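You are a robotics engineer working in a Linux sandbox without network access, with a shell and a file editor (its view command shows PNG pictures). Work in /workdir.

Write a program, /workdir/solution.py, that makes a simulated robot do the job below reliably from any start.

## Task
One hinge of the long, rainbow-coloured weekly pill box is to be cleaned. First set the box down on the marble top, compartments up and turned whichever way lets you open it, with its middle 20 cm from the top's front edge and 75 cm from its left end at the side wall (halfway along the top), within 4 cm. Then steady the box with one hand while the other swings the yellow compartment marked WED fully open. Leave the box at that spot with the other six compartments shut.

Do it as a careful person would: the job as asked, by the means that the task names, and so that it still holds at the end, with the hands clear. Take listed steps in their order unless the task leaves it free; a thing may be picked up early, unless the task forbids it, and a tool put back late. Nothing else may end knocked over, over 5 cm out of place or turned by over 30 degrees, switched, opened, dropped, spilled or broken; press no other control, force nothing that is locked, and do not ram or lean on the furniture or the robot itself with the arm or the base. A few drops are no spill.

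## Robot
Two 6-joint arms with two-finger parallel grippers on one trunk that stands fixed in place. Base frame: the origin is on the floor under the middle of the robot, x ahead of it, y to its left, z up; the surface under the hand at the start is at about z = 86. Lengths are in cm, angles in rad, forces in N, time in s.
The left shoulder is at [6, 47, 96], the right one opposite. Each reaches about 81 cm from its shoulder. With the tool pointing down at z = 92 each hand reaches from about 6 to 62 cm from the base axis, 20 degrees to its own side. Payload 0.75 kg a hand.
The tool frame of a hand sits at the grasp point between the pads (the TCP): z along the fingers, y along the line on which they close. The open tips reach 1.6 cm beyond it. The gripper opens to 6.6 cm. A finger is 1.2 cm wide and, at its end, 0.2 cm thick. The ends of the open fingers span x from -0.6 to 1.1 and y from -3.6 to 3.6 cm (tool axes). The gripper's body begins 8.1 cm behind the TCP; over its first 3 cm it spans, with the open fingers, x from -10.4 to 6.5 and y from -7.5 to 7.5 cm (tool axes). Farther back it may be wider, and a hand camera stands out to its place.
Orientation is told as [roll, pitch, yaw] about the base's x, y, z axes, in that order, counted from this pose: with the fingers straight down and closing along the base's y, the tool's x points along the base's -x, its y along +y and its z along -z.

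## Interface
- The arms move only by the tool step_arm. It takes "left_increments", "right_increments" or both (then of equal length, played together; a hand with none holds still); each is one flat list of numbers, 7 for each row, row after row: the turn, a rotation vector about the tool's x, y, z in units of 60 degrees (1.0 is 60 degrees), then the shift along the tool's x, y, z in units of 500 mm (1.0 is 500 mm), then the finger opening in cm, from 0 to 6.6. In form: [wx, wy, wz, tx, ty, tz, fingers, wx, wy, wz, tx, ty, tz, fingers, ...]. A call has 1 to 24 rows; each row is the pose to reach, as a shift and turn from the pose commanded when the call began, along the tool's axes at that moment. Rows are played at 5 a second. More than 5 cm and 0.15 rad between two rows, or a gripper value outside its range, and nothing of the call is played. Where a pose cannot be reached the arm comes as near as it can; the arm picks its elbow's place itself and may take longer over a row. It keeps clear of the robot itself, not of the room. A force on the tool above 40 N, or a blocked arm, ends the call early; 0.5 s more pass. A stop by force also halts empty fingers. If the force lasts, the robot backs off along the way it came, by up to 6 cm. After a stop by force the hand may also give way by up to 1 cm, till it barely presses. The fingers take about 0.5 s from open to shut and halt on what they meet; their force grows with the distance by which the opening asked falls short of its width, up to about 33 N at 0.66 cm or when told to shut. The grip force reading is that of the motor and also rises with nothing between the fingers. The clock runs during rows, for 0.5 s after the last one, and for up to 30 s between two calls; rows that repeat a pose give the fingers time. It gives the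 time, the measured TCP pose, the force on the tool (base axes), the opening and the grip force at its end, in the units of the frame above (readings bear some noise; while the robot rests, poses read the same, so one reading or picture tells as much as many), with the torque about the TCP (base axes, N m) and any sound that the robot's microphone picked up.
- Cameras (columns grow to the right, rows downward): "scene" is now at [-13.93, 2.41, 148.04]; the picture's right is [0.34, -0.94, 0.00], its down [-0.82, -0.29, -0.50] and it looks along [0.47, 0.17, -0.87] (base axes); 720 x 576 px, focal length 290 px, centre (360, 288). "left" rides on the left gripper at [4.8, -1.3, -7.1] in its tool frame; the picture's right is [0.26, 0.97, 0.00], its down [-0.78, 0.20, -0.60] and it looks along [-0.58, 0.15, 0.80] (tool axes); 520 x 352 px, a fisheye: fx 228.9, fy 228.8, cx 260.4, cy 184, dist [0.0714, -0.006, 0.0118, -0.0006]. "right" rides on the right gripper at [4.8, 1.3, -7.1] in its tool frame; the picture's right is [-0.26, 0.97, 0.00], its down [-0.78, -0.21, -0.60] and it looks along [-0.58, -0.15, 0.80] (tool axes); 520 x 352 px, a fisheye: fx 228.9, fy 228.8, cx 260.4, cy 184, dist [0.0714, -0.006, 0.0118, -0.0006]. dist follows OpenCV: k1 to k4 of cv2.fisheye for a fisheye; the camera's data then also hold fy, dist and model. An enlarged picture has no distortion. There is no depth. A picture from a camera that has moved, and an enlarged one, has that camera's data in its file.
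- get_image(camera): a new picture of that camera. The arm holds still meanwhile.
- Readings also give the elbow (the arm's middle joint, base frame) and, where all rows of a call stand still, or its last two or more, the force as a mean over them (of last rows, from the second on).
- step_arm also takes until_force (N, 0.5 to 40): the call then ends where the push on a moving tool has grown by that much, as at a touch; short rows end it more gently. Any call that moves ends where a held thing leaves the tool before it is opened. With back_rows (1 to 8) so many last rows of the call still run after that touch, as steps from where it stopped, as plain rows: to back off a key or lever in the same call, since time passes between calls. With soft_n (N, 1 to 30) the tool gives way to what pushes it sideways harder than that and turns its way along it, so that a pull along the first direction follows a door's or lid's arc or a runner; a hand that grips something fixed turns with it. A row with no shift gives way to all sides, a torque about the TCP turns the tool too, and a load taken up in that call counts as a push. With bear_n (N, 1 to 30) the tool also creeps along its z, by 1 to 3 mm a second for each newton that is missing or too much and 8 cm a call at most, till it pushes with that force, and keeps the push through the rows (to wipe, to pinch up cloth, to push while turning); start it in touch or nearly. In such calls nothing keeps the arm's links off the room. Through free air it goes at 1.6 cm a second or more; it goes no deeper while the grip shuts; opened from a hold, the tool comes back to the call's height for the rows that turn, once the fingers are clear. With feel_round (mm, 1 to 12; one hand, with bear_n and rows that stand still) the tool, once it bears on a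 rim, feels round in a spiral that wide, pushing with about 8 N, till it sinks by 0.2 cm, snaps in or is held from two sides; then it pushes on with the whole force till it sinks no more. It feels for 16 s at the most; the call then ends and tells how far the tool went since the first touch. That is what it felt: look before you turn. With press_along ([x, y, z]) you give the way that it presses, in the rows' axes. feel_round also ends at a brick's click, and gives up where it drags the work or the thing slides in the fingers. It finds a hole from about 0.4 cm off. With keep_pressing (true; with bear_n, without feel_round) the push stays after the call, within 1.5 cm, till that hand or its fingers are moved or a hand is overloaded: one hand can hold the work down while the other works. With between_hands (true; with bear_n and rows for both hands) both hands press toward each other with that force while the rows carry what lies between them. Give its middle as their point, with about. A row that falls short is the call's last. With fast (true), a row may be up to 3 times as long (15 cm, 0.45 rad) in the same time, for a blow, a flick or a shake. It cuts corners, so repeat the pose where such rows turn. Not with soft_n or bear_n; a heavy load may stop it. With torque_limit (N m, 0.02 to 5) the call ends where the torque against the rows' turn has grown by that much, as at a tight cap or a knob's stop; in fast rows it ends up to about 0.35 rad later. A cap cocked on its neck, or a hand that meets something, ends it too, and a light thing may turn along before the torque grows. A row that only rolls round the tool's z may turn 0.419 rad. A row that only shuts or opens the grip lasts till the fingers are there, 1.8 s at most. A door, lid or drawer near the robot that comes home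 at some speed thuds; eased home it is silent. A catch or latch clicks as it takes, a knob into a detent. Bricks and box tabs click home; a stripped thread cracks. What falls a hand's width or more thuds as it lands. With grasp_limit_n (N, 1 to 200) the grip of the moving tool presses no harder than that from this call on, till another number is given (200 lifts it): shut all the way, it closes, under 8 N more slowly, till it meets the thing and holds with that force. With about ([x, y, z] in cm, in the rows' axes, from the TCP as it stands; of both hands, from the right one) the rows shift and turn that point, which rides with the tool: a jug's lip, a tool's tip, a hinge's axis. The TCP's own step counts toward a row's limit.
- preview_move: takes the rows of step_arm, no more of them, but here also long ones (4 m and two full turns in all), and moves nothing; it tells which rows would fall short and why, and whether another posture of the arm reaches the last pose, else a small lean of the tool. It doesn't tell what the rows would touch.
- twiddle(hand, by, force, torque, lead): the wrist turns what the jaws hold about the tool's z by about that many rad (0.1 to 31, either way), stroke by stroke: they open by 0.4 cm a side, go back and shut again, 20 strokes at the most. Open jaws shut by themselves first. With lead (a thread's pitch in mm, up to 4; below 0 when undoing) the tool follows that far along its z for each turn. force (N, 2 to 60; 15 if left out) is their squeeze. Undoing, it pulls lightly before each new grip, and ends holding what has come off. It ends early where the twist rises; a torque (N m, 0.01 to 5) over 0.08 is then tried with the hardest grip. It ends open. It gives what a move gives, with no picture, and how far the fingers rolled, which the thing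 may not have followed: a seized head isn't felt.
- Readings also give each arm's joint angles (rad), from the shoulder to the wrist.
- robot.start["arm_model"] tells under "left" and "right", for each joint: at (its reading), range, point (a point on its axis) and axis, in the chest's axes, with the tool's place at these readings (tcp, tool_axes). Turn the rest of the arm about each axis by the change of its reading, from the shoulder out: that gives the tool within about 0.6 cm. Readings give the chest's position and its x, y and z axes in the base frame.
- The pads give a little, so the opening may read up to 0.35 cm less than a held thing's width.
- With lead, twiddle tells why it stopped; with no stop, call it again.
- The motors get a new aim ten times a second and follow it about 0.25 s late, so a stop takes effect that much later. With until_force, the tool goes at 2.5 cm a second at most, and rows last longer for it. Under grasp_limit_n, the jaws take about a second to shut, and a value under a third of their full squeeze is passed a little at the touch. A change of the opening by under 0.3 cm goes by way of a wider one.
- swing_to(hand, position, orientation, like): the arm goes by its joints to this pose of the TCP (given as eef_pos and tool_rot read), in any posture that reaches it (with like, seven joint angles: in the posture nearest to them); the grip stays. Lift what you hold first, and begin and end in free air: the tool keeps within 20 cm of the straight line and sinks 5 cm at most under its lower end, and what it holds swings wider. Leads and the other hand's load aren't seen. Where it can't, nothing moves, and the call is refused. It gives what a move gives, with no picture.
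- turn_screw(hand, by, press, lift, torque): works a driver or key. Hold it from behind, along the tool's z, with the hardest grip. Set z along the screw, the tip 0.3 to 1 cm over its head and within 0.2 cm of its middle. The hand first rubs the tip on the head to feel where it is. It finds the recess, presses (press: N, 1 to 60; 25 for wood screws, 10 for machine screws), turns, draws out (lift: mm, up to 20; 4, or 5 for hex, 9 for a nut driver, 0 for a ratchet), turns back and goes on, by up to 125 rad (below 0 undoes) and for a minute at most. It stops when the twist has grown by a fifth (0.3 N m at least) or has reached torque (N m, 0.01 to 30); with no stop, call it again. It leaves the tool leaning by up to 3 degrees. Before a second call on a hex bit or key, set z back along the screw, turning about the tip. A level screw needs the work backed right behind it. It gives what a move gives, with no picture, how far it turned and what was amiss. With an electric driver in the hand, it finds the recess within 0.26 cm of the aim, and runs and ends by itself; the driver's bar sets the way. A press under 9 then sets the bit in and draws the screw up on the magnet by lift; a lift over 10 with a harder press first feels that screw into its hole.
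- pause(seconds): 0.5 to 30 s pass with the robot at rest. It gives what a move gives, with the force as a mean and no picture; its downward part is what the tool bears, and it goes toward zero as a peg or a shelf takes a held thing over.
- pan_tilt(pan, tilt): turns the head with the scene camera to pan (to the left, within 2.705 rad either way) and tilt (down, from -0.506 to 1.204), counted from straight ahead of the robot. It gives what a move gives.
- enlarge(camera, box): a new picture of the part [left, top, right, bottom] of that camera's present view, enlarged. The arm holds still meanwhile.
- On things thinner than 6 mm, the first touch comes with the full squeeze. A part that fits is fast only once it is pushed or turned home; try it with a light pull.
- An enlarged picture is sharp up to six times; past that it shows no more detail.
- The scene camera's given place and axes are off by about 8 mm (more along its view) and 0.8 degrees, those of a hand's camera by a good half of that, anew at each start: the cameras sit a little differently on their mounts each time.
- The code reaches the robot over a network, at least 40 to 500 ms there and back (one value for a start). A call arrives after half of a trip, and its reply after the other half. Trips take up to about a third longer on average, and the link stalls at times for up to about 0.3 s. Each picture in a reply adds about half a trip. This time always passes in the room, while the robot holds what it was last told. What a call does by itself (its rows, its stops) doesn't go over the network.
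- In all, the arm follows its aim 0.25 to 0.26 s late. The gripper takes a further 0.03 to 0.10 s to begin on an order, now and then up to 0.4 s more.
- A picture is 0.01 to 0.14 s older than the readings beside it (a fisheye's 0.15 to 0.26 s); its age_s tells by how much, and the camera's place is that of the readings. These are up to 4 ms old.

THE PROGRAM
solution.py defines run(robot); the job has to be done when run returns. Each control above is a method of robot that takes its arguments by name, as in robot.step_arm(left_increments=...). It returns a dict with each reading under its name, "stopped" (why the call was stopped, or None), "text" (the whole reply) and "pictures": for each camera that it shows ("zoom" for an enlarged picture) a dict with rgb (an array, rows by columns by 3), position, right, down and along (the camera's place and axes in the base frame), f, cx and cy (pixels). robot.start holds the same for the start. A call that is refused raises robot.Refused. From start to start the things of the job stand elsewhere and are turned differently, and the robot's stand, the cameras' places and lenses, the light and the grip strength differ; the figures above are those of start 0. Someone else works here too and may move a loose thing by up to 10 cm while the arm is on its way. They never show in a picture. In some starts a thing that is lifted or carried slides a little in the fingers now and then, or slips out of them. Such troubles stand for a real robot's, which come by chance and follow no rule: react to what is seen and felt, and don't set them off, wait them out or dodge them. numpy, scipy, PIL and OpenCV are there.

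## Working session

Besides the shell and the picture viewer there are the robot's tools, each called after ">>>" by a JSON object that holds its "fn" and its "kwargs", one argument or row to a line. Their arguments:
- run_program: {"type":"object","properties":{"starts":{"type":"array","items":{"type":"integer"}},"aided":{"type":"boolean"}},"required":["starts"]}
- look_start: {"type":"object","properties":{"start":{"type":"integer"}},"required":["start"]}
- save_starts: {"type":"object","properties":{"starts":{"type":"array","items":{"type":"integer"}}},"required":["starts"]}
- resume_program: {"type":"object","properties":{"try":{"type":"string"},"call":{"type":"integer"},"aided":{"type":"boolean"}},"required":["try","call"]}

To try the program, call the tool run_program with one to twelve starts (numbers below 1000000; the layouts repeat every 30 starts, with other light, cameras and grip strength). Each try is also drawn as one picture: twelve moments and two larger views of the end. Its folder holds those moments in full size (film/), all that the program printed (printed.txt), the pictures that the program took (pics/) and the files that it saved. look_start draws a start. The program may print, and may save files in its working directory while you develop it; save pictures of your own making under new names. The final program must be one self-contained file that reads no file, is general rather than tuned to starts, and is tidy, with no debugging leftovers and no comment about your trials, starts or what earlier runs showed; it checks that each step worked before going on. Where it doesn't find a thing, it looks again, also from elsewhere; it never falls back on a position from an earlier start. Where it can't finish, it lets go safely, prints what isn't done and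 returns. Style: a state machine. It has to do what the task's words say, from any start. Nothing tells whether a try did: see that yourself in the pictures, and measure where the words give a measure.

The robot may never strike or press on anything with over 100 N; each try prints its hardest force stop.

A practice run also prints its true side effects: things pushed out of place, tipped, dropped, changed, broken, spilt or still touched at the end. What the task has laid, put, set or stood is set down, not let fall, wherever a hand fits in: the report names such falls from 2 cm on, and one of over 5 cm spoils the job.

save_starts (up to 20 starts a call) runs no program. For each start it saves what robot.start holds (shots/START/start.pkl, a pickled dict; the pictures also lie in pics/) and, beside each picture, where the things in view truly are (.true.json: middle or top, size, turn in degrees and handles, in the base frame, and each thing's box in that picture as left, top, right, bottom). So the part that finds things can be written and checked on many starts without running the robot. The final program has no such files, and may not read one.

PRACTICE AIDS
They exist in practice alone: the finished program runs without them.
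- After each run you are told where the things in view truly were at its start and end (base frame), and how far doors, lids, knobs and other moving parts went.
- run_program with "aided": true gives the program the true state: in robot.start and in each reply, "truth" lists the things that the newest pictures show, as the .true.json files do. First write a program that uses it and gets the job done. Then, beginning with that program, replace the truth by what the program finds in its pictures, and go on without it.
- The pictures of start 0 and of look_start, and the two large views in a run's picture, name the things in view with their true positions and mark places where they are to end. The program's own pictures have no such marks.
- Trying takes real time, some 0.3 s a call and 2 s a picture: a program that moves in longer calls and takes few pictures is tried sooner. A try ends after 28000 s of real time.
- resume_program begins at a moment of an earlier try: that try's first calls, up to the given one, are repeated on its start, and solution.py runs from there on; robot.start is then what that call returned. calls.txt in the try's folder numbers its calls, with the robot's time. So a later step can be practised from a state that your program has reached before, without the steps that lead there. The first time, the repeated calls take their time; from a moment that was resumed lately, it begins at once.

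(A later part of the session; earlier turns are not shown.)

>>> {"fn": "run_program", "kwargs": {
  "starts": [2010,2133,2225,2347,2469,2563,2656,2779,2846,2972]
}}

```text
start 2010: the program ran to its end; ended at 163 s after 96 calls; force stops 0; side effects: none; picture: runs/022_start2010/film.png
truly, at the start (base frame, cm): pill box middle [42.4, 8.2, 87.1], turned 140.0 degrees; marble top top [63.5, -10.0, 86.0], turned -90.0 degrees; flip middle [44.5, 6.6, 88.4], turned to -0.0 degrees (shut 0.0, open 125.0); flip middle [36.4, 13.2, 88.4], turned to -0.0 degrees (shut 0.0, open 125.0); flip middle [38.5, 11.6, 88.4], turned to -0.0 degrees (shut 0.0, open 125.0); flip middle [40.5, 9.9, 88.4], turned to -0.0 degrees (shut 0.0, open 125.0); flip middle [42.5, 8.3, 88.4], turned to -0.0 degrees (shut 0.0, open 125.0); flip middle [46.5, 5.0, 88.4], turned to -0.0 degrees (shut 0.0, open 125.0); flip middle [48.5, 3.3, 88.4], turned to -0.0 degrees (shut 0.0, open 125.0)
truly, at the end (base frame, cm): pill box middle [47.7, -10.1, 87.1], turned -129.0 degrees; marble top top [63.5, -10.0, 86.0], turned -90.0 degrees; flip middle [52.0, -10.3, 90.1], turned to 125.0 degrees (shut 0.0, open 125.0); flip middle [42.7, -16.1, 88.4], turned to -0.0 degrees (shut 0.0, open 125.0); flip middle [44.3, -14.1, 88.4], turned to -0.0 degrees (shut 0.0, open 125.0); flip middle [46.0, -12.1, 88.4], turned to -0.0 degrees (shut 0.0, open 125.0); flip middle [47.6, -10.1, 88.4], turned to -0.0 degrees (shut 0.0, open 125.0); flip middle [50.9, -6.1, 88.4], turned to -0.0 degrees (shut 0.0, open 125.0); flip middle [52.6, -4.0, 88.4], turned to -0.0 degrees (shut 0.0, open 125.0); sponge middle [62.0, -32.0, 87.6]; plastic cup middle [64.0, -45.0, 91.0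], turned -90.0 degrees
truly, parts that move: flip turns from 0 (shut) to 125 (open) degrees: -0 at the start, -0 to -0 on the way, -0 at the end; flip turns from 0 (shut) to 125 (open) degrees: -0 at the start, -0 to -0 on the way, -0 at the end; flip turns from 0 (shut) to 125 (open) degrees: -0 at the start, -0 to -0 on the way, -0 at the end; flip turns from 0 (shut) to 125 (open) degrees: -0 at the start, -0 to -0 on the way, -0 at the end; flip turns from 0 (shut) to 125 (open) degrees: -0 at the start, -0 to -0 on the way, -0 at the end; flip turns from 0 (shut) to 125 (open) degrees: -0 at the start, -0 to -0 on the way, -0 at the end; flip turns from 0 (shut) to 125 (open) degrees: -0 at the start, -0 to -0 on the way, -0 at the end; top left drawer slides from 0 (shut) to 420 (open) mm: -0 at the start, -0 to -0 on the way, -0 at the end
The box lies on its spot with WED fully open and the other lids shut.

start 2133: the program ran to its end; ended at 142 s after 71 calls; force stops 1, the hardest at 40 N; side effects: none; picture: runs/022_start2133/film.png
truly, at the start (base frame, cm): pill box middle [38.5, 7.8, 87.1], turned -171.0 degrees; marble top top [58.5, -5.0, 86.0], turned -90.0 degrees; flip middle [41.0, 8.3, 88.4], turned to -0.0 degrees (shut 0.0, open 125.0); flip middle [38.5, 7.9, 88.4], turned to -0.0 degrees (shut 0.0, open 125.0); flip middle [35.9, 7.5, 88.4], turned to -0.0 degrees (shut 0.0, open 125.0); flip middle [43.6, 8.8, 88.4], turned to -0.0 degrees (shut 0.0, open 125.0); flip middle [33.4, 7.0, 88.4], turned to -0.0 degrees (shut 0.0, open 125.0); flip middle [30.8, 6.6, 88.4], turned to -0.0 degrees (shut 0.0, open 125.0); flip middle [46.2, 9.2, 88.4], turned to -0.0 degrees (shut 0.0, open 125.0); squeegee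 middle [62.0, 15.0, 87.2], turned -90.0 degrees; sponge middle [57.0, -27.0, 87.6]; plastic cup middle [59.0, -40.0, 91.0], turned -90.0 degrees; toothbrush middle [74.5, -6.0, 86.8], turned -87.0 degrees; bud vase middle [73.0, -25.0, 93.5], turned -90.0 degrees; top left drawer middle [47.6, 47.5, 69.3], slid to -0.0 (shut 0.0, open 42.0)
truly, at the end (base frame, cm): pill box middle [42.1, -4.3, 87.1], turned -165.0 degrees; marble top top [58.5, -5.0, 86.0], turned -90.0 degrees; flip middle [45.4, -7.0, 90.1], turned to 124.9 degrees (shut 0.0, open 125.0); flip middle [34.5, -6.2, 88.4], turned to -0.0 degrees (shut 0.0, open 125.0); flip middle [37.0, -5.6, 88.4], turned to -0.0 degrees (shut 0.0, open 125.0); flip middle [39.5, -4.9, 88.4], turned to -0.0 degrees (shut 0.0, open 125.0); flip middle [42.0, -4.3, 88.4], turned to -0.0 degrees (shut 0.0, open 125.0); sponge middle [57.0, -27.0, 87.6]; flip middle [47.1, -2.9, 88.4], turned to -0.0 degrees (shut 0.0, open 125.0); plastic cup middle [59.0, -40.0, 91.0], turned -90.0 degrees; flip middle [49.6, -2.3, 88.4], turned to -0.0 degrees (shut 0.0, open 125.0); squeegee middle [62.0, 15.0, 87.2], turned -90.0 degrees
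truly, parts that move: flip turns from 0 (shut) to 125 (open) degrees: -0 at the start, -0 to -0 on the way, -0 at the end; flip turns from 0 (shut) to 125 (open) degrees: -0 at the start, -0 to -0 on the way, -0 at the end; flip turns from 0 (shut) to 125 (open) degrees: -0 at the start, -0 to -0 on the way, -0 at the end; flip turns from 0 (shut) to 125 (open) degrees: -0 at the start, -0 to -0 on the way, -0 at the end; flip turns from 0 (shut) to 125 (open) degrees: -0 at the start, -0 to -0 on the way, -0 at the end; flip turns from 0 (shut) to 125 (open) degrees: -0 at the start, -0 to -0 on the way, -0 at the end; flip turns from 0 (shut) to 125 (open) degrees: -0 at the start, -0 to -0 on the way, -0 at the end; top left drawer slides from 0 (shut) to 420 (open) mm: -0 at the start, -0 to -0 on the way, -0 at the end
Could not let go and clear the hands: the right arm was stopped: stopped in row 1 (right hand): the force on the tool passed its limit at 40 N (the readings are from after the stop); the commanded pose is now the measured one
The box lies on its spot with WED fully open and the other lids shut.

start 2225: the program ran to its end; ended at 216 s after 94 calls; force stops 0; side effects: none; picture: runs/022_start2225/film.png
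truly, at the start (base frame, cm): pill box middle [38.7, 7.7, 87.1], turned 104.0 degrees; marble top top [58.5, -5.0, 86.0], turned -90.0 degrees; flip middle [39.4, 5.2, 88.4], turned to -0.0 degrees (shut 0.0, open 125.0); flip middle [40.7, 0.1, 88.4], turned to -0.0 degrees (shut 0.0, open 125.0); flip middle [40.0, 2.7, 88.4], turned to -0.0 degrees (shut 0.0, open 125.0); flip middle [38.8, 7.7, 88.4], turned to -0.0 degrees (shut 0.0, open 125.0); flip middle [38.2, 10.2, 88.4], turned to -0.0 degrees (shut 0.0, open 125.0); flip middle [36.9, 15.3, 88.4], turned to -0.0 degrees (shut 0.0, open 125.0); flip middle [37.5, 12.8, 88.4], turned to -0.0 degrees (shut 0.0, open 125.0); sponge middle [57.0, -27.0, 87.6]; squeegee middle [62.0, 15.0, 87.2], turned -90.0 degrees; plastic cup middle [59.0, -40.0, 91.0], turned -90.0 degrees; toothbrush middle [74.5, -6.0, 86.8], turned -87.0 degrees; bud vase middle [73.0, -25.0, 93.5], turned -90.0 degrees
truly, at the end (base frame, cm): pill box middle [42.1, -5.1, 87.1], turned -163.0 degrees; marble top top [58.5, -5.0, 86.0], turned -90.0 degrees; flip middle [45.6, -7.7, 90.1], turned to 125.0 degrees (shut 0.0, open 125.0); flip middle [34.6, -7.3, 88.4], turned to -0.0 degrees (shut 0.0, open 125.0); flip middle [37.1, -6.6, 88.4], turned to -0.0 degrees (shut 0.0, open 125.0); flip middle [39.6, -5.8, 88.4], turned to -0.0 degrees (shut 0.0, open 125.0); flip middle [42.1, -5.0, 88.4], turned to -0.0 degrees (shut 0.0, open 125.0); sponge middle [57.0, -27.0, 87.6]; flip middle [47.0, -3.5, 88.4], turned to -0.0 degrees (shut 0.0, open 125.0); plastic cup middle [59.0, -40.0, 91.0], turned -90.0 degrees; flip middle [49.5, -2.8, 88.4], turned to -0.0 degrees (shut 0.0, open 125.0); squeegee middle [62.0, 15.0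, 87.2], turned -90.0 degrees
truly, parts that move: flip turns from 0 (shut) to 125 (open) degrees: -0 at the start, -0 to -0 on the way, -0 at the end; flip turns from 0 (shut) to 125 (open) degrees: -0 at the start, -0 to -0 on the way, -0 at the end; flip turns from 0 (shut) to 125 (open) degrees: -0 at the start, -0 to -0 on the way, -0 at the end; flip turns from 0 (shut) to 125 (open) degrees: -0 at the start, -0 to -0 on the way, -0 at the end; flip turns from 0 (shut) to 125 (open) degrees: -0 at the start, -0 to -0 on the way, -0 at the end; flip turns from 0 (shut) to 125 (open) degrees: -0 at the start, -0 to -0 on the way, -0 at the end; flip turns from 0 (shut) to 125 (open) degrees: -0 at the start, -0 to -0 on the way, -0 at the end; left cupboard door turns from 0 (shut) to 105 (open) degrees: 0 at the start, 0 to 0 on the way, 0 at the end
The box lies on its spot with WED fully open and the other lids shut.

start 2347: the program ran to its end; ended at 241 s after 125 calls; force stops 0; side effects: none; picture: runs/022_start2347/film.png
truly, at the start (base frame, cm): pill box middle [37.5, 8.6, 87.1], turned -50.0 degrees; marble top top [58.5, -10.0, 86.0], turned -90.0 degrees; flip middle [35.8, 10.5, 88.4], turned to -0.0 degrees (shut 0.0, open 125.0); flip middle [32.4, 14.5, 88.4], turned to -0.0 degrees (shut 0.0, open 125.0); flip middle [40.7, 4.5, 88.4], turned to -0.0 degrees (shut 0.0, open 125.0); flip middle [42.4, 2.5, 88.4], turned to -0.0 degrees (shut 0.0, open 125.0); flip middle [39.1, 6.5, 88.4], turned to -0.0 degrees (shut 0.0, open 125.0); flip middle [34.1, 12.5, 88.4], turned to -0.0 degrees (shut 0.0, open 125.0); flip middle [37.4, 8.5, 88.4], turned to -0.0 degrees (shut 0.0, open 125.0); sponge middle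 [57.0, -32.0, 87.6]
truly, at the end (base frame, cm): pill box middle [41.9, -9.9, 87.1], turned -159.0 degrees; marble top top [58.5, -10.0, 86.0], turned -90.0 degrees; flip middle [45.6, -12.1, 90.1], turned to 125.0 degrees (shut 0.0, open 125.0); flip middle [34.6, -12.6, 88.4], turned to -0.0 degrees (shut 0.0, open 125.0); flip middle [37.1, -11.7, 88.4], turned to -0.0 degrees (shut 0.0, open 125.0); flip middle [39.5, -10.7, 88.4], turned to -0.0 degrees (shut 0.0, open 125.0); flip middle [41.9, -9.8, 88.4], turned to -0.0 degrees (shut 0.0, open 125.0); flip middle [46.7, -7.9, 88.4], turned to -0.0 degrees (shut 0.0, open 125.0); flip middle [49.2, -6.9, 88.4], turned to -0.0 degrees (shut 0.0, open 125.0); sponge middle [57.0, -32.0, 87.6]; plastic cup middle [59.0, -45.0, 91.0], turned -90.0 degrees; top left drawer middle [47.6, 42.5, 69.3], slid to -0.0 (shut 0.0, open 42.0)
truly, parts that move: flip turns from 0 (shut) to 125 (open) degrees: -0 at the start, -0 to -0 on the way, -0 at the end; flip turns from 0 (shut) to 125 (open) degrees: -0 at the start, -0 to -0 on the way, -0 at the end; flip turns from 0 (shut) to 125 (open) degrees: -0 at the start, -0 to -0 on the way, -0 at the end; flip turns from 0 (shut) to 125 (open) degrees: -0 at the start, -0 to -0 on the way, -0 at the end; flip turns from 0 (shut) to 125 (open) degrees: -0 at the start, -0 to -0 on the way, -0 at the end; flip turns from 0 (shut) to 125 (open) degrees: -0 at the start, -0 to -0 on the way, -0 at the end; flip turns from 0 (shut) to 125 (open) degrees: -0 at the start, -0 to -0 on the way, -0 at the end; top left drawer slides from 0 (shut) to 420 (open) mm: -0 at the start, -0 to -0 on the way, -0 at the end
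Could not carry the box: the right arm has no way to [ 42.2 -10.7  91.1]
Could not carry the box: the right arm has no way to [ 42.2 -10.8  91.8]
The box lies on its spot with WED fully open and the other lids shut.

start 2469: the program ran to its end; ended at 202 s after 94 calls; force stops 0; side effects: none; picture: runs/022_start2469/film.png
truly, at the start (base frame, cm): pill box middle [38.8, 6.0, 87.1], turned 79.0 degrees; marble top top [58.5, -10.0, 86.0], turned -90.0 degrees; flip middle [38.4, 3.4, 88.4], turned to -0.0 degrees (shut 0.0, open 125.0); flip middle [37.4, -1.7, 88.4], turned to -0.0 degrees (shut 0.0, open 125.0); flip middle [37.9, 0.9, 88.4], turned to -0.0 degrees (shut 0.0, open 125.0); flip middle [38.9, 6.0, 88.4], turned to -0.0 degrees (shut 0.0, open 125.0); flip middle [39.4, 8.5, 88.4], turned to -0.0 degrees (shut 0.0, open 125.0); flip middle [39.9, 11.1, 88.4], turned to -0.0 degrees (shut 0.0, open 125.0); flip middle [40.4, 13.6, 88.4], turned to -0.0 degrees (shut 0.0, open 125.0); sponge middle [57.0, -32.0, 87.6]; squeegee middle [62.0, 10.0, 87.2], turned -90.0 degrees; toothbrush middle [74.5, -11.0, 86.8], turned -87.0 degrees; plastic cup middle [59.0, -45.0, 91.0], turned -90.0 degrees
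truly, at the end (base frame, cm): pill box middle [42.6, -10.1, 87.1], turned -162.0 degrees; marble top top [58.5, -10.0, 86.0], turned -90.0 degrees; flip middle [46.1, -12.6, 90.1], turned to 124.9 degrees (shut 0.0, open 125.0); flip middle [35.1, -12.4, 88.4], turned to -0.0 degrees (shut 0.0, open 125.0); flip middle [37.6, -11.6, 88.4], turned to -0.0 degrees (shut 0.0, open 125.0); flip middle [40.1, -10.8, 88.4], turned to -0.0 degrees (shut 0.0, open 125.0); flip middle [42.5, -10.0, 88.4], turned to -0.0 degrees (shut 0.0, open 125.0); flip middle [47.5, -8.4, 88.4], turned to -0.0 degrees (shut 0.0, open 125.0); flip middle [50.0, -7.6, 88.4], turned to -0.0 degrees (shut 0.0, open 125.0); sponge middle [57.0, -32.0, 87.6]; plastic cup middle [59.0, -45.0, 91.0], turned -90.0 degrees; top left drawer middle [47.6, 42.5, 69.3], slid to -0.0 (shut 0.0, open 42.0)
truly, parts that move: flip turns from 0 (shut) to 125 (open) degrees: -0 at the start, -0 to -0 on the way, -0 at the end; flip turns from 0 (shut) to 125 (open) degrees: -0 at the start, -0 to -0 on the way, -0 at the end; flip turns from 0 (shut) to 125 (open) degrees: -0 at the start, -0 to -0 on the way, -0 at the end; flip turns from 0 (shut) to 125 (open) degrees: -0 at the start, -0 to -0 on the way, -0 at the end; flip turns from 0 (shut) to 125 (open) degrees: -0 at the start, -0 to -0 on the way, -0 at the end; flip turns from 0 (shut) to 125 (open) degrees: -0 at the start, -0 to -0 on the way, -0 at the end; flip turns from 0 (shut) to 125 (open) degrees: -0 at the start, -0 to -0 on the way, -0 at the end; top left drawer slides from 0 (shut) to 420 (open) mm: -0 at the start, -0 to -0 on the way, -0 at the end
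The box lies on its spot with WED fully open and the other lids shut.

start 2563: the program ran to its end; ended at 426 s after 232 calls; force stops 1, the hardest at 40 N; side effects: none; picture: runs/022_start2563/film.png
truly, at the start (base frame, cm): pill box middle [40.4, 2.3, 87.1], turned -12.0 degrees; marble top top [58.5, -10.0, 86.0], turned -90.0 degrees; flip middle [37.8, 2.8, 88.4], turned to -0.0 degrees (shut 0.0, open 125.0); flip middle [32.8, 3.9, 88.4], turned to -0.0 degrees (shut 0.0, open 125.0); flip middle [35.3, 3.3, 88.4], turned to -0.0 degrees (shut 0.0, open 125.0); flip middle [40.4, 2.2, 88.4], turned to -0.0 degrees (shut 0.0, open 125.0); flip middle [42.9, 1.7, 88.4], turned to -0.0 degrees (shut 0.0, open 125.0); flip middle [45.5, 1.1, 88.4], turned to -0.0 degrees (shut 0.0, open 125.0); flip middle [48.0, 0.5, 88.4], turned to -0.0 degrees (shut 0.0, open 125.0); squeegee middle [62.0, 10.0, 87.2], turned -90.0 degrees; sponge middle [57.0, -32.0, 87.6]; top left drawer middle [47.6, 42.5, 69.3], slid to -0.0 (shut 0.0, open 42.0); microfibre cloth middle [66.1, 45.9, 86.3]; plastic cup middle [59.0, -45.0, 91.0], turned -90.0 degrees
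truly, at the end (base frame, cm): pill box middle [37.9, -4.4, 87.1], turned 54.0 degrees; marble top top [58.5, -10.0, 86.0], turned -90.0 degrees; flip middle [36.5, -6.6, 88.4], turned to -0.0 degrees (shut 0.0, open 125.0); flip middle [33.4, -10.8, 88.4], turned to -0.0 degrees (shut 0.0, open 125.0); flip middle [34.9, -8.7, 88.4], turned to -0.0 degrees (shut 0.0, open 125.0); flip middle [38.0, -4.5, 88.4], turned to -0.0 degrees (shut 0.0, open 125.0); flip middle [39.5, -2.4, 88.4], turned to -0.0 degrees (shut 0.0, open 125.0); flip middle [41.1, -0.3, 88.4], turned to -0.0 degrees (shut 0.0, open 125.0); flip middle [42.6, 1.8, 88.4], turned to -0.0 degrees (shut 0.0, open 125.0); sponge middle [57.0, -32.0, 87.6]; plastic cup middle [59.0, -45.0, 91.0], turned -90.0 degrees; top left drawer middle [47.6, 42.5, 69.3], slid to -0.0 (shut 0.0, open 42.0)
truly, parts that move: flip turns from 0 (shut) to 125 (open) degrees: -0 at the start, -0 to -0 on the way, -0 at the end; flip turns from 0 (shut) to 125 (open) degrees: -0 at the start, -0 to -0 on the way, -0 at the end; flip turns from 0 (shut) to 125 (open) degrees: -0 at the start, -0 to -0 on the way, -0 at the end; flip turns from 0 (shut) to 125 (open) degrees: -0 at the start, -0 to -0 on the way, -0 at the end; flip turns from 0 (shut) to 125 (open) degrees: -0 at the start, -0 to -0 on the way, -0 at the end; flip turns from 0 (shut) to 125 (open) degrees: -0 at the start, -0 to -0 on the way, -0 at the end; flip turns from 0 (shut) to 125 (open) degrees: -0 at the start, -0 to -0 on the way, -0 at the end; top left drawer slides from 0 (shut) to 420 (open) mm: -0 at the start, -0 to -0 on the way, -0 at the end
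Could not carry the box: the right arm was stopped: stopped in row 8 (right hand): the force on the tool passed its limit at 40 N (the readings are from after the stop); the commanded pose is now the measured one
Could not pick the box up: the fingers did not line up with the box
Could not pick the box up: the fingers did not line up with the box
Could not pick the box up: the fingers did not line up with the box
Could not pick the box up: the fingers did not line up with the box
Could not pick the box up: the fingers did not line up with the box
Could not pick the box up: the fingers did not line up with the box
Could not pick the box up: the fingers did not line up with the box
Could not pick the box up: the fingers did not line up with the box
Could not pick the box up: the fingers did not line up with the box
Could not pick the box up: the fingers did not line up with the box
Could not pick the box up: the fingers did not line up with the box
Could not pick the box up: the fingers did not line up with the box
Could not pick the box up: the fingers did not line up with the box
Could not pick the box up: the fingers did not line up with the box
Not done: the box is not set down on its spot (7.4 cm off); WED is not fully open.

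start 2656: the program ran to its end; ended at 131 s after 75 calls; force stops 0; side effects: none; picture: runs/022_start2656/film.png
truly, at the start (base frame, cm): pill box middle [37.7, 8.8, 87.1], turned -124.0 degrees; marble top top [58.5, -10.0, 86.0], turned -90.0 degrees; flip middle [39.1, 11.0, 88.4], turned to -0.0 degrees (shut 0.0, open 125.0); flip middle [42.0, 15.3, 88.4], turned to -0.0 degrees (shut 0.0, open 125.0); flip middle [40.5, 13.2, 88.4], turned to -0.0 degrees (shut 0.0, open 125.0); flip middle [33.3, 2.4, 88.4], turned to -0.0 degrees (shut 0.0, open 125.0); flip middle [34.7, 4.5, 88.4], turned to -0.0 degrees (shut 0.0, open 125.0); flip middle [37.6, 8.8, 88.4], turned to -0.0 degrees (shut 0.0, open 125.0); flip middle [36.2, 6.7, 88.4], turned to -0.0 degrees (shut 0.0, open 125.0); squeegee middle [62.0, 10.0, 87.2], turned -90.0 degrees; sponge middle [57.0, -32.0, 87.6]; top left drawer middle [47.6, 42.5, 69.3], slid to -0.0 (shut 0.0, open 42.0); microfibre cloth middle [66.1, 45.9, 86.3]; toothbrush middle [74.5, -11.0, 86.8], turned -87.0 degrees
truly, at the end (base frame, cm): pill box middle [42.7, -9.6, 87.1], turned -162.0 degrees; marble top top [58.5, -10.0, 86.0], turned -90.0 degrees; flip middle [46.3, -12.0, 90.1], turned to 125.0 degrees (shut 0.0, open 125.0); flip middle [35.3, -11.8, 88.4], turned to -0.0 degrees (shut 0.0, open 125.0); flip middle [37.8, -11.0, 88.4], turned to -0.0 degrees (shut 0.0, open 125.0); flip middle [40.2, -10.2, 88.4], turned to -0.0 degrees (shut 0.0, open 125.0); flip middle [42.7, -9.5, 88.4], turned to -0.0 degrees (shut 0.0, open 125.0); flip middle [47.7, -7.9, 88.4], turned to -0.0 degrees (shut 0.0, open 125.0); flip middle [50.2, -7.1, 88.4], turned to -0.0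 degrees (shut 0.0, open 125.0); sponge middle [57.0, -32.0, 87.6]; plastic cup middle [59.0, -45.0, 91.0], turned -90.0 degrees; top left drawer middle [47.6, 42.5, 69.3], slid to -0.0 (shut 0.0, open 42.0)
truly, parts that move: flip turns from 0 (shut) to 125 (open) degrees: -0 at the start, -0 to -0 on the way, -0 at the end; flip turns from 0 (shut) to 125 (open) degrees: -0 at the start, -0 to -0 on the way, -0 at the end; flip turns from 0 (shut) to 125 (open) degrees: -0 at the start, -0 to -0 on the way, -0 at the end; flip turns from 0 (shut) to 125 (open) degrees: -0 at the start, -0 to -0 on the way, -0 at the end; flip turns from 0 (shut) to 125 (open) degrees: -0 at the start, -0 to -0 on the way, -0 at the end; flip turns from 0 (shut) to 125 (open) degrees: -0 at the start, -0 to -0 on the way, -0 at the end; flip turns from 0 (shut) to 125 (open) degrees: -0 at the start, -0 to -0 on the way, -0 at the end; top left drawer slides from 0 (shut) to 420 (open) mm: -0 at the start, -0 to -0 on the way, -0 at the end
The box lies on its spot with WED fully open and the other lids shut.

start 2779: the program ran to its end; ended at 195 s after 87 calls; force stops 0; side effects: none; picture: runs/022_start2779/film.png
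truly, at the start (base frame, cm): pill box middle [42.7, 6.1, 87.1], turned -25.0 degrees; marble top top [63.5, -10.0, 86.0], turned -90.0 degrees; flip middle [40.3, 7.1, 88.4], turned to -0.0 degrees (shut 0.0, open 125.0); flip middle [35.6, 9.3, 88.4], turned to -0.0 degrees (shut 0.0, open 125.0); flip middle [38.0, 8.2, 88.4], turned to -0.0 degrees (shut 0.0, open 125.0); flip middle [42.7, 6.0, 88.4], turned to -0.0 degrees (shut 0.0, open 125.0); flip middle [45.0, 4.9, 88.4], turned to -0.0 degrees (shut 0.0, open 125.0); flip middle [47.4, 3.8, 88.4], turned to -0.0 degrees (shut 0.0, open 125.0); flip middle [49.7, 2.7, 88.4], turned to -0.0 degrees (shut 0.0, open 125.0)
truly, at the end (base frame, cm): pill box middle [47.5, -9.5, 87.1], turned -125.0 degrees; marble top top [63.5, -10.0, 86.0], turned -90.0 degrees; flip middle [51.8, -9.3, 90.1], turned to 125.0 degrees (shut 0.0, open 125.0); flip middle [42.9, -15.8, 88.4], turned to -0.0 degrees (shut 0.0, open 125.0); flip middle [44.4, -13.7, 88.4], turned to -0.0 degrees (shut 0.0, open 125.0); flip middle [45.9, -11.5, 88.4], turned to -0.0 degrees (shut 0.0, open 125.0); flip middle [47.4, -9.4, 88.4], turned to -0.0 degrees (shut 0.0, open 125.0); flip middle [50.4, -5.2, 88.4], turned to -0.0 degrees (shut 0.0, open 125.0); flip middle [51.9, -3.1, 88.4], turned to -0.0 degrees (shut 0.0, open 125.0); sponge middle [62.0, -32.0, 87.6]; plastic cup middle [64.0, -45.0, 91.0], turned -90.0 degrees
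truly, parts that move: flip turns from 0 (shut) to 125 (open) degrees: -0 at the start, -0 to -0 on the way, -0 at the end; flip turns from 0 (shut) to 125 (open) degrees: -0 at the start, -0 to -0 on the way, -0 at the end; flip turns from 0 (shut) to 125 (open) degrees: -0 at the start, -0 to -0 on the way, -0 at the end; flip turns from 0 (shut) to 125 (open) degrees: -0 at the start, -0 to -0 on the way, -0 at the end; flip turns from 0 (shut) to 125 (open) degrees: -0 at the start, -0 to -0 on the way, -0 at the end; flip turns from 0 (shut) to 125 (open) degrees: -0 at the start, -0 to -0 on the way, -0 at the end; flip turns from 0 (shut) to 125 (open) degrees: -0 at the start, -0 to -0 on the way, -0 at the end; top left drawer slides from 0 (shut) to 420 (open) mm: -0 at the start, -0 to -0 on the way, -0 at the end
The box lies on its spot with WED fully open and the other lids shut.

start 2846: the program ran to its end; ended at 201 s after 93 calls; force stops 0; side effects: none; picture: runs/022_start2846/film.png
truly, at the start (base frame, cm): pill box middle [40.8, 1.0, 87.1], turned 32.0 degrees; marble top top [58.5, -10.0, 86.0], turned -90.0 degrees; flip middle [38.6, -0.5, 88.4], turned to -0.0 degrees (shut 0.0, open 125.0); flip middle [34.2, -3.2, 88.4], turned to -0.0 degrees (shut 0.0, open 125.0); flip middle [36.4, -1.8, 88.4], turned to -0.0 degrees (shut 0.0, open 125.0); flip middle [40.9, 0.9, 88.4], turned to -0.0 degrees (shut 0.0, open 125.0); flip middle [43.1, 2.3, 88.4], turned to -0.0 degrees (shut 0.0, open 125.0); flip middle [45.3, 3.7, 88.4], turned to -0.0 degrees (shut 0.0, open 125.0); flip middle [47.5, 5.1, 88.4], turned to -0.0 degrees (shut 0.0, open 125.0); sponge middle [57.0, -32.0, 87.6]; plastic cup middle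 [59.0, -45.0, 91.0], turned -90.0 degrees; bud vase middle [73.0, -30.0, 93.5], turned -90.0 degrees; squeegee middle [62.0, 10.0, 87.2], turned -90.0 degrees; toothbrush middle [74.5, -11.0, 86.8], turned -87.0 degrees
truly, at the end (base frame, cm): pill box middle [42.7, -10.8, 87.1], turned -165.0 degrees; marble top top [58.5, -10.0, 86.0], turned -90.0 degrees; flip middle [46.1, -13.4, 90.1], turned to 125.0 degrees (shut 0.0, open 125.0); flip middle [35.1, -12.7, 88.4], turned to -0.0 degrees (shut 0.0, open 125.0); flip middle [37.6, -12.1, 88.4], turned to -0.0 degrees (shut 0.0, open 125.0); flip middle [40.1, -11.4, 88.4], turned to -0.0 degrees (shut 0.0, open 125.0); flip middle [42.6, -10.7, 88.4], turned to -0.0 degrees (shut 0.0, open 125.0); flip middle [47.7, -9.4, 88.4], turned to -0.0 degrees (shut 0.0, open 125.0); flip middle [50.2, -8.7, 88.4], turned to -0.0 degrees (shut 0.0, open 125.0); sponge middle [57.0, -32.0, 87.6]; plastic cup middle [59.0, -45.0, 91.0], turned -90.0 degrees; top left drawer middle [47.6, 42.5, 69.3], slid to -0.0 (shut 0.0, open 42.0)
truly, parts that move: flip turns from 0 (shut) to 125 (open) degrees: -0 at the start, -0 to -0 on the way, -0 at the end; flip turns from 0 (shut) to 125 (open) degrees: -0 at the start, -0 to -0 on the way, -0 at the end; flip turns from 0 (shut) to 125 (open) degrees: -0 at the start, -0 to -0 on the way, -0 at the end; flip turns from 0 (shut) to 125 (open) degrees: -0 at the start, -0 to -0 on the way, -0 at the end; flip turns from 0 (shut) to 125 (open) degrees: -0 at the start, -0 to -0 on the way, -0 at the end; flip turns from 0 (shut) to 125 (open) degrees: -0 at the start, -0 to -0 on the way, -0 at the end; flip turns from 0 (shut) to 125 (open) degrees: -0 at the start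, -0 to -0 on the way, -0 at the end; top left drawer slides from 0 (shut) to 420 (open) mm: -0 at the start, -0 to -0 on the way, -0 at the end
The box lies on its spot with WED fully open and the other lids shut.

start 2972: the program ran to its end; ended at 149 s after 72 calls; force stops 0; side effects: none; picture: runs/022_start2972/film.png
truly, at the start (base frame, cm): pill box middle [43.7, 5.4, 87.1], turned -94.0 degrees; marble top top [63.5, -10.0, 86.0], turned -90.0 degrees; flip middle [43.8, 8.0, 88.4], turned to -0.0 degrees (shut 0.0, open 125.0); flip middle [43.1, -2.4, 88.4], turned to -0.0 degrees (shut 0.0, open 125.0); flip middle [43.2, 0.2, 88.4], turned to -0.0 degrees (shut 0.0, open 125.0); flip middle [43.4, 2.8, 88.4], turned to -0.0 degrees (shut 0.0, open 125.0); flip middle [44.2, 13.2, 88.4], turned to -0.0 degrees (shut 0.0, open 125.0); flip middle [43.6, 5.4, 88.4], turned to -0.0 degrees (shut 0.0, open 125.0); flip middle [44.0, 10.6, 88.4], turned to -0.0 degrees (shut 0.0, open 125.0); sponge middle [62.0, -32.0, 87.6]; squeegee middle [67.0, 10.0, 87.2], turned -90.0 degrees
truly, at the end (base frame, cm): pill box middle [47.3, -8.4, 87.1], turned -118.0 degrees; marble top top [63.5, -10.0, 86.0], turned -90.0 degrees; flip middle [51.5, -7.6, 90.1], turned to 124.3 degrees (shut 0.0, open 125.0); flip middle [43.6, -15.2, 88.4], turned to -0.0 degrees (shut 0.0, open 125.0); flip middle [44.8, -12.9, 88.4], turned to -0.0 degrees (shut 0.0, open 125.0); flip middle [46.0, -10.6, 88.4], turned to -0.0 degrees (shut 0.0, open 125.0); flip middle [47.2, -8.3, 88.4], turned to -0.0 degrees (shut 0.0, open 125.0); flip middle [49.6, -3.7, 88.4], turned to -0.0 degrees (shut 0.0, open 125.0); flip middle [50.8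, -1.4, 88.4], turned to -0.0 degrees (shut 0.0, open 125.0); sponge middle [62.0, -32.0, 87.6]; plastic cup middle [64.0, -45.0, 91.0], turned -90.0 degrees
truly, parts that move: flip turns from 0 (shut) to 125 (open) degrees: -0 at the start, -0 to -0 on the way, -0 at the end; flip turns from 0 (shut) to 125 (open) degrees: -0 at the start, -0 to -0 on the way, -0 at the end; flip turns from 0 (shut) to 125 (open) degrees: -0 at the start, -0 to -0 on the way, -0 at the end; flip turns from 0 (shut) to 125 (open) degrees: -0 at the start, -0 to -0 on the way, -0 at the end; flip turns from 0 (shut) to 125 (open) degrees: -0 at the start, -0 to -0 on the way, -0 at the end; flip turns from 0 (shut) to 125 (open) degrees: -0 at the start, -0 to -0 on the way, -0 at the end; flip turns from 0 (shut) to 125 (open) degrees: -0 at the start, -0 to -0 on the way, -0 at the end; left cupboard door turns from 0 (shut) to 105 (open) degrees: 0 at the start, 0 to 0 on the way, 0 at the end
The box lies on its spot with WED fully open and the other lids shut.
```

View /workdir/runs/022_start2563/film.png

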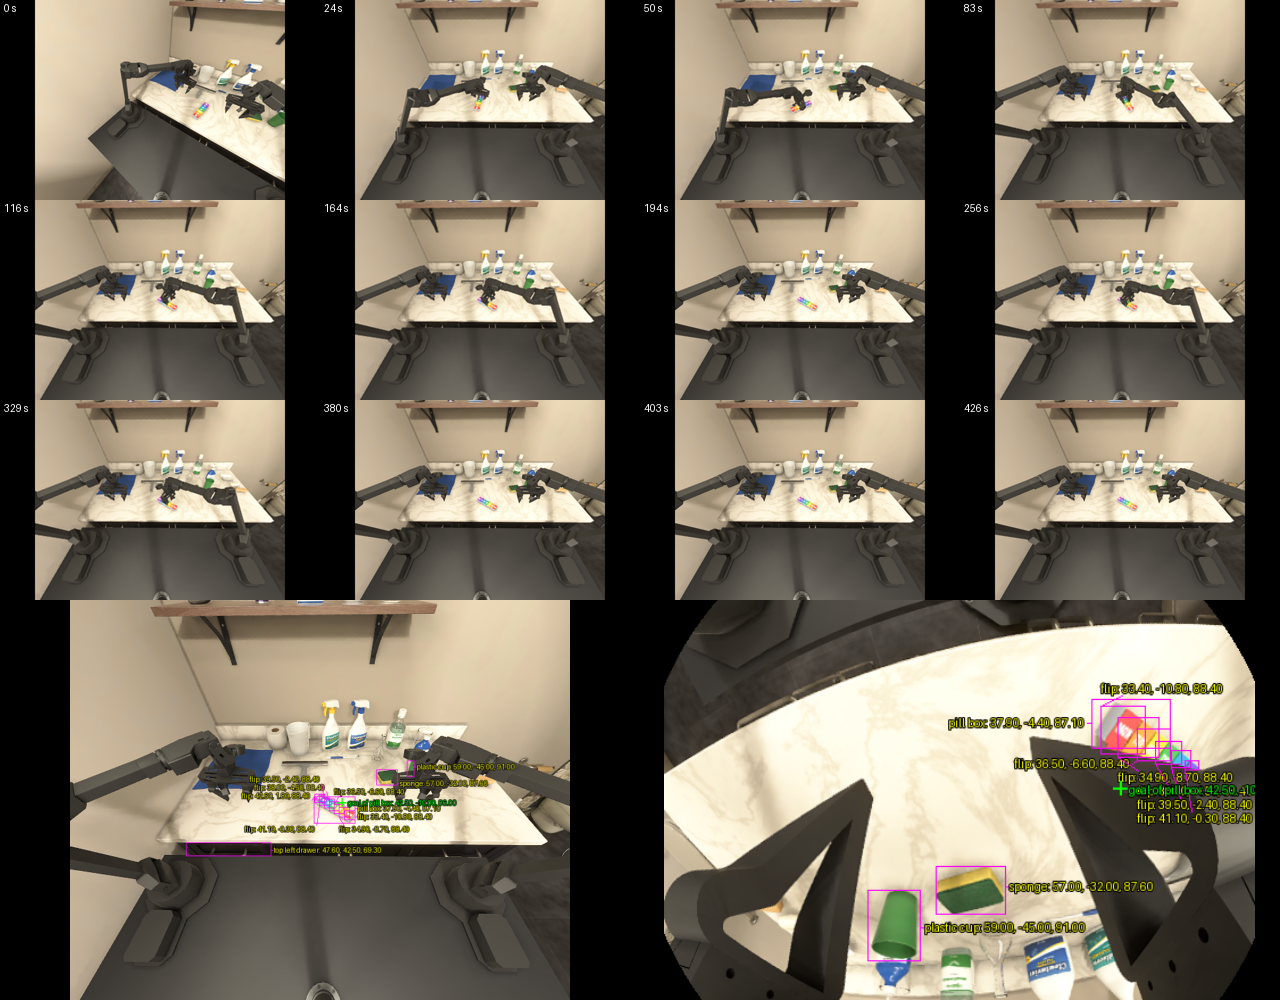

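```bash
cd /workdir; ls runs/022_start2563 runs/022_start2563/pics | head -60; head -c 600 runs/022_start2563/calls.txt; echo; cut -c1-170 runs/022_start2563/calls.txt | sed -n 1,75p; cat dev/z_dev.py; cat dev/mk.sh
```

```text
runs/022_start2563:
calls.txt
film
film.png
pics
printed.txt
solution.py

runs/022_start2563/pics:
000_left.json
000_left.png
000_right.json
000_right.png
000_scene.json
000_scene.png
001_zoom.json
001_zoom.png
003_zoom.json
003_zoom.png
007_scene.json
007_scene.png
009_scene.json
009_scene.png
011_scene.json
011_scene.png
013_scene.json
013_scene.png
014_zoom.json
014_zoom.png
017_zoom.json
017_zoom.png
019_zoom.json
019_zoom.png
023_zoom.json
023_zoom.png
026_zoom.json
026_zoom.png
029_zoom.json
029_zoom.png
037_scene.json
037_scene.png
038_zoom.json
038_zoom.png
041_zoom.json
041_zoom.png
043_zoom.json
043_zoom.png
047_zoom.json
047_zoom.png
050_zoom.json
050_zoom.png
062_scene.json
062_scene.png
063_zoom.json
063_zoom.png
066_zoom.json
066_zoom.png
068_zoom.json
068_zoom.png
071_zoom.json
1 0.2 s enlarge
2 2.7 s step_arm
3 2.8 s enlarge
4 5.8 s step_arm
5 7.1 s pan_tilt
6 7.2 s get_image
7 8.9 s pan_tilt
8 9.1 s get_image
9 10.5 s pan_tilt
10 10.7 s get_image
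11 13.1 s pan_tilt
12 13.2 s get_image
13 13.7 s enlarge
14 24.1 s step_arm
15 24.2 s enlarge
16 27.1 s step_arm
17 27.2 s enlarge
18 30.7 s step_arm
19 33.1 s step_arm
20 33.3 s enlarge
21 38.0 s step_arm
22 38.2 s enlarge
23 44.5 s step_arm
24 44.6 s enlarge
25 48.4 s step_arm
26 49.8 s step_arm
27 52.1 s step_arm
28 56.2 s step_arm
29 57.3 s pan_tilt
30 57.4 s get_image
31 57.8 s enlarge
32 63.8 s step_arm
33 63.9 s enl
1 0.2 s enlarge
2 2.7 s step_arm
3 2.8 s enlarge
4 5.8 s step_arm
5 7.1 s pan_tilt
6 7.2 s get_image
7 8.9 s pan_tilt
8 9.1 s get_image
9 10.5 s pan_tilt
10 10.7 s get_image
11 13.1 s pan_tilt
12 13.2 s get_image
13 13.7 s enlarge
14 24.1 s step_arm
15 24.2 s enlarge
16 27.1 s step_arm
17 27.2 s enlarge
18 30.7 s step_arm
19 33.1 s step_arm
20 33.3 s enlarge
21 38.0 s step_arm
22 38.2 s enlarge
23 44.5 s step_arm
24 44.6 s enlarge
25 48.4 s step_arm
26 49.8 s step_arm
27 52.1 s step_arm
28 56.2 s step_arm
29 57.3 s pan_tilt
30 57.4 s get_image
31 57.8 s enlarge
32 63.8 s step_arm
33 63.9 s enlarge
34 67.0 s step_arm
35 67.1 s enlarge
36 70.1 s step_arm
37 72.9 s step_arm
38 73.0 s enlarge
39 76.2 s step_arm
40 76.4 s enlarge
41 82.7 s step_arm
42 85.0 s step_arm
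43 86.2 s step_arm
44 89.0 s step_arm
45 90.4 s step_arm
46 91.5 s step_arm
47 95.6 s step_arm
48 96.7 s pan_tilt
49 96.9 s get_image
50 97.3 s enlarge
51 102.9 s step_arm
52 103.0 s enlarge
53 105.8 s step_arm
54 106.0 s enlarge
55 108.7 s step_arm
56 108.8 s enlarge
57 112.1 s step_arm
58 112.2 s enlarge
59 115.8 s step_arm
60 119.7 s step_arm
61 120.9 s pan_tilt
62 121.0 s get_image
63 121.3 s enlarge
64 126.8 s step_arm
65 127.0 s enlarge
66 130.0 s step_arm
67 130.1 s enlarge
68 133.1 s step_arm
69 133.2 s enlarge
70 136.2 s step_arm
71 136.3 s enlarge
72 139.8 s step_arm
73 143.7 s step_arm
74 145.0 s pan_tilt
75 145.1 s get_image


import pickle, builtins
np.set_printoptions(precision=2, suppress=True, linewidth=200)
STATE={'n':0,'truth':None,'f':None}
def log(*a):
    if STATE['f'] is None: STATE['f']=open('log.txt','w')
    builtins.print(*a,file=STATE['f'],flush=True)
def print(*a):
    builtins.print(*a); log('PRINT',*a)
def eul(R): return np.degrees(Rotation.from_matrix(R).as_euler('xyz')).round(1)
def draw(view,box,outlines=None,ang={}):
    im=view.rgb.copy()
    for k in range(7):
        for c in view.pixels(box(lid_solids(k,ang.get(k,0)))):
            if np.abs(c).max()<1e4: cv2.polylines(im,[np.round(cv2.convexHull(c.astype(np.float32))*16).astype(np.int32)],True,(0,0,0),1,cv2.LINE_AA,4)
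    for q,_ in (outlines or {}).values(): im[q[:,1].astype(int),q[:,0].astype(int)]=(0,255,255)
    return im
def tr():
    t=STATE['truth'] or []
    b=[x for x in t if x['name']=='pill box']; f=[x for x in t if x['name']=='flip']
    return (b[0]['centre'],b[0]['yaw'],b[0]['tilt']) if b else '',[x['now'] for x in f if abs(x['now'])>0.05] or ''
def note(kind,**k):
    n=STATE['n']
    if kind=='play':
        a,r=k['arm'],k['reply']; s=a.side
        extra={x:v for x,v in r.items() if not any(x.startswith(y) for y in('left','right','chest','head','time','text','truth','pictures','stopped'))}
        log(f'  [{n}] play {s} t={r["time"]} p',a.pose.p,'F %.0f'%np.linalg.norm(r[s+'_force']),'w',a.width,r[s+'_finger_force'],'slack %.1f b %.2f'%(a.slack(a.pose),a.joints(a.pose)[4]),'dj %.2f'%(a.joints(a.pose)[4]-r[s+'_joint angles'][5]),r['stopped'] or '',extra or '')
    elif kind=='fit':
        log(f'  [{n}] fit',k['box'].p,eul(k['box'].R),'share %.2f'%k['share'],''.join(map(str,k['outlines'])),*tr())
        cv2.imwrite(f'fit_{n:03d}.jpg',draw(k['view'],k['box'],k['outlines'])[...,::-1])
    elif kind=='edge': log(f'  [{n}] edge %.2f'%k['best'],k['ends'] is not None)
    elif kind=='state': log('STATE',k['state'].name)
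    else: log(f'  [{n}]',kind,*[f'{a}={np.round(b,2) if isinstance(b,(float,np.ndarray,tuple)) else b}' for a,b in k.items()])
class Spy:
    def __init__(s,robot):
        s.r=robot; s.start=robot.start; s.Refused=robot.Refused
        s.f=open('replies.pkl','wb'); pickle.dump(s.start,s.f); STATE['truth']=s.start.get('truth')
    def __getattr__(s,name):
        def f(**k):
            STATE['n']+=1; r=getattr(s.r,name)(**k)
            pickle.dump((name,k,r),s.f); s.f.flush()
            if r.get('truth'): STATE['truth']=r['truth']
            return r
        return f
def run(robot):
    Job(Spy(robot)).run()
#!/bin/sh
cd /workdir/dev; cat a_base.py b_vision.py c_arm.py d_job.py z_dev.py "$@" > ../solution.py
```

```bash
cd /workdir; sh dev/mk.sh; grep -n "note(" dev/*.py | grep -v z_dev | cut -c1-220
```

```text
dev/b_vision.py:71:    note("edge", best=best, ends=ends)
dev/b_vision.py:115:    note("top", x=x, residuals=residuals(x))
dev/b_vision.py:225:    note("fit", view=view, box=box or guess, outlines=outlines, share=best)
dev/b_vision.py:244:    note("angle", lid=lid, area=area, angle=np.degrees(angles[np.argmax(scores)]))
dev/b_vision.py:276:    note("fingers", shift=nudge(x)(BETWEEN_TIPS) - BETWEEN_TIPS, share=share)
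dev/c_arm.py:132:            note("play", arm=self, reply=reply)
dev/c_arm.py:165:        note("follow", err=self.pose.p - way[-1].p, leads=(self.leads * 1000).round().astype(int).tolist())
dev/c_arm_old.py:108:            note("play", arm=self, reply=reply)
dev/c_arm_old.py:138:        note("follow", err=self.pose.p - way[-1].p, leads=(self.leads * 1000).round().astype(int).tolist())
dev/d_job.py:138:            note("state", state=state)
dev/d_job.py:175:        note("spot", p=self.spot.p, yaw=np.degrees(self.spot.yaw), ease=opening_ease(self.holder, self.opener, self.spot))
dev/d_job.py:189:        note("inspect", miss=miss, angles=np.degrees(self.angles), slack=slack, tilt=np.degrees(self.last_tilt))
dev/d_job.py:202:        note("plan", arm=arm.side, cost=self.plan.cost, grasp=self.plan.grasp.p, z=self.plan.grasp.R[:, 2], to=self.plan.target.p, yaw=np.degrees(self.plan.target.yaw))
dev/d_job.py:353:            note("held", p=(self.held @ self.plan.grasp).p, turn=np.degrees(turn_vector((self.held @ self.plan.grasp).R)), clear=self.clearance())
dev/d_job.py:384:        note("guide", want=(y, z), tip=(box.inverse() @ arm.pose)(LOWER_TIP))
dev/lib0.py:25:    def note(s,r,h,tag=''):
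dev/lib0.py:32:        s.cmd[h]=(np.array(p,float),R); s.note(r,h,'swing'); return r
dev/lib0.py:40:            s.cmd[h]=(np.array(p,float),R); s.note(r,h,'path')
dev/t4.py:5:def note(kind,**k): last.update(k)
dev/t8.py:3:def note(kind,**k):
```

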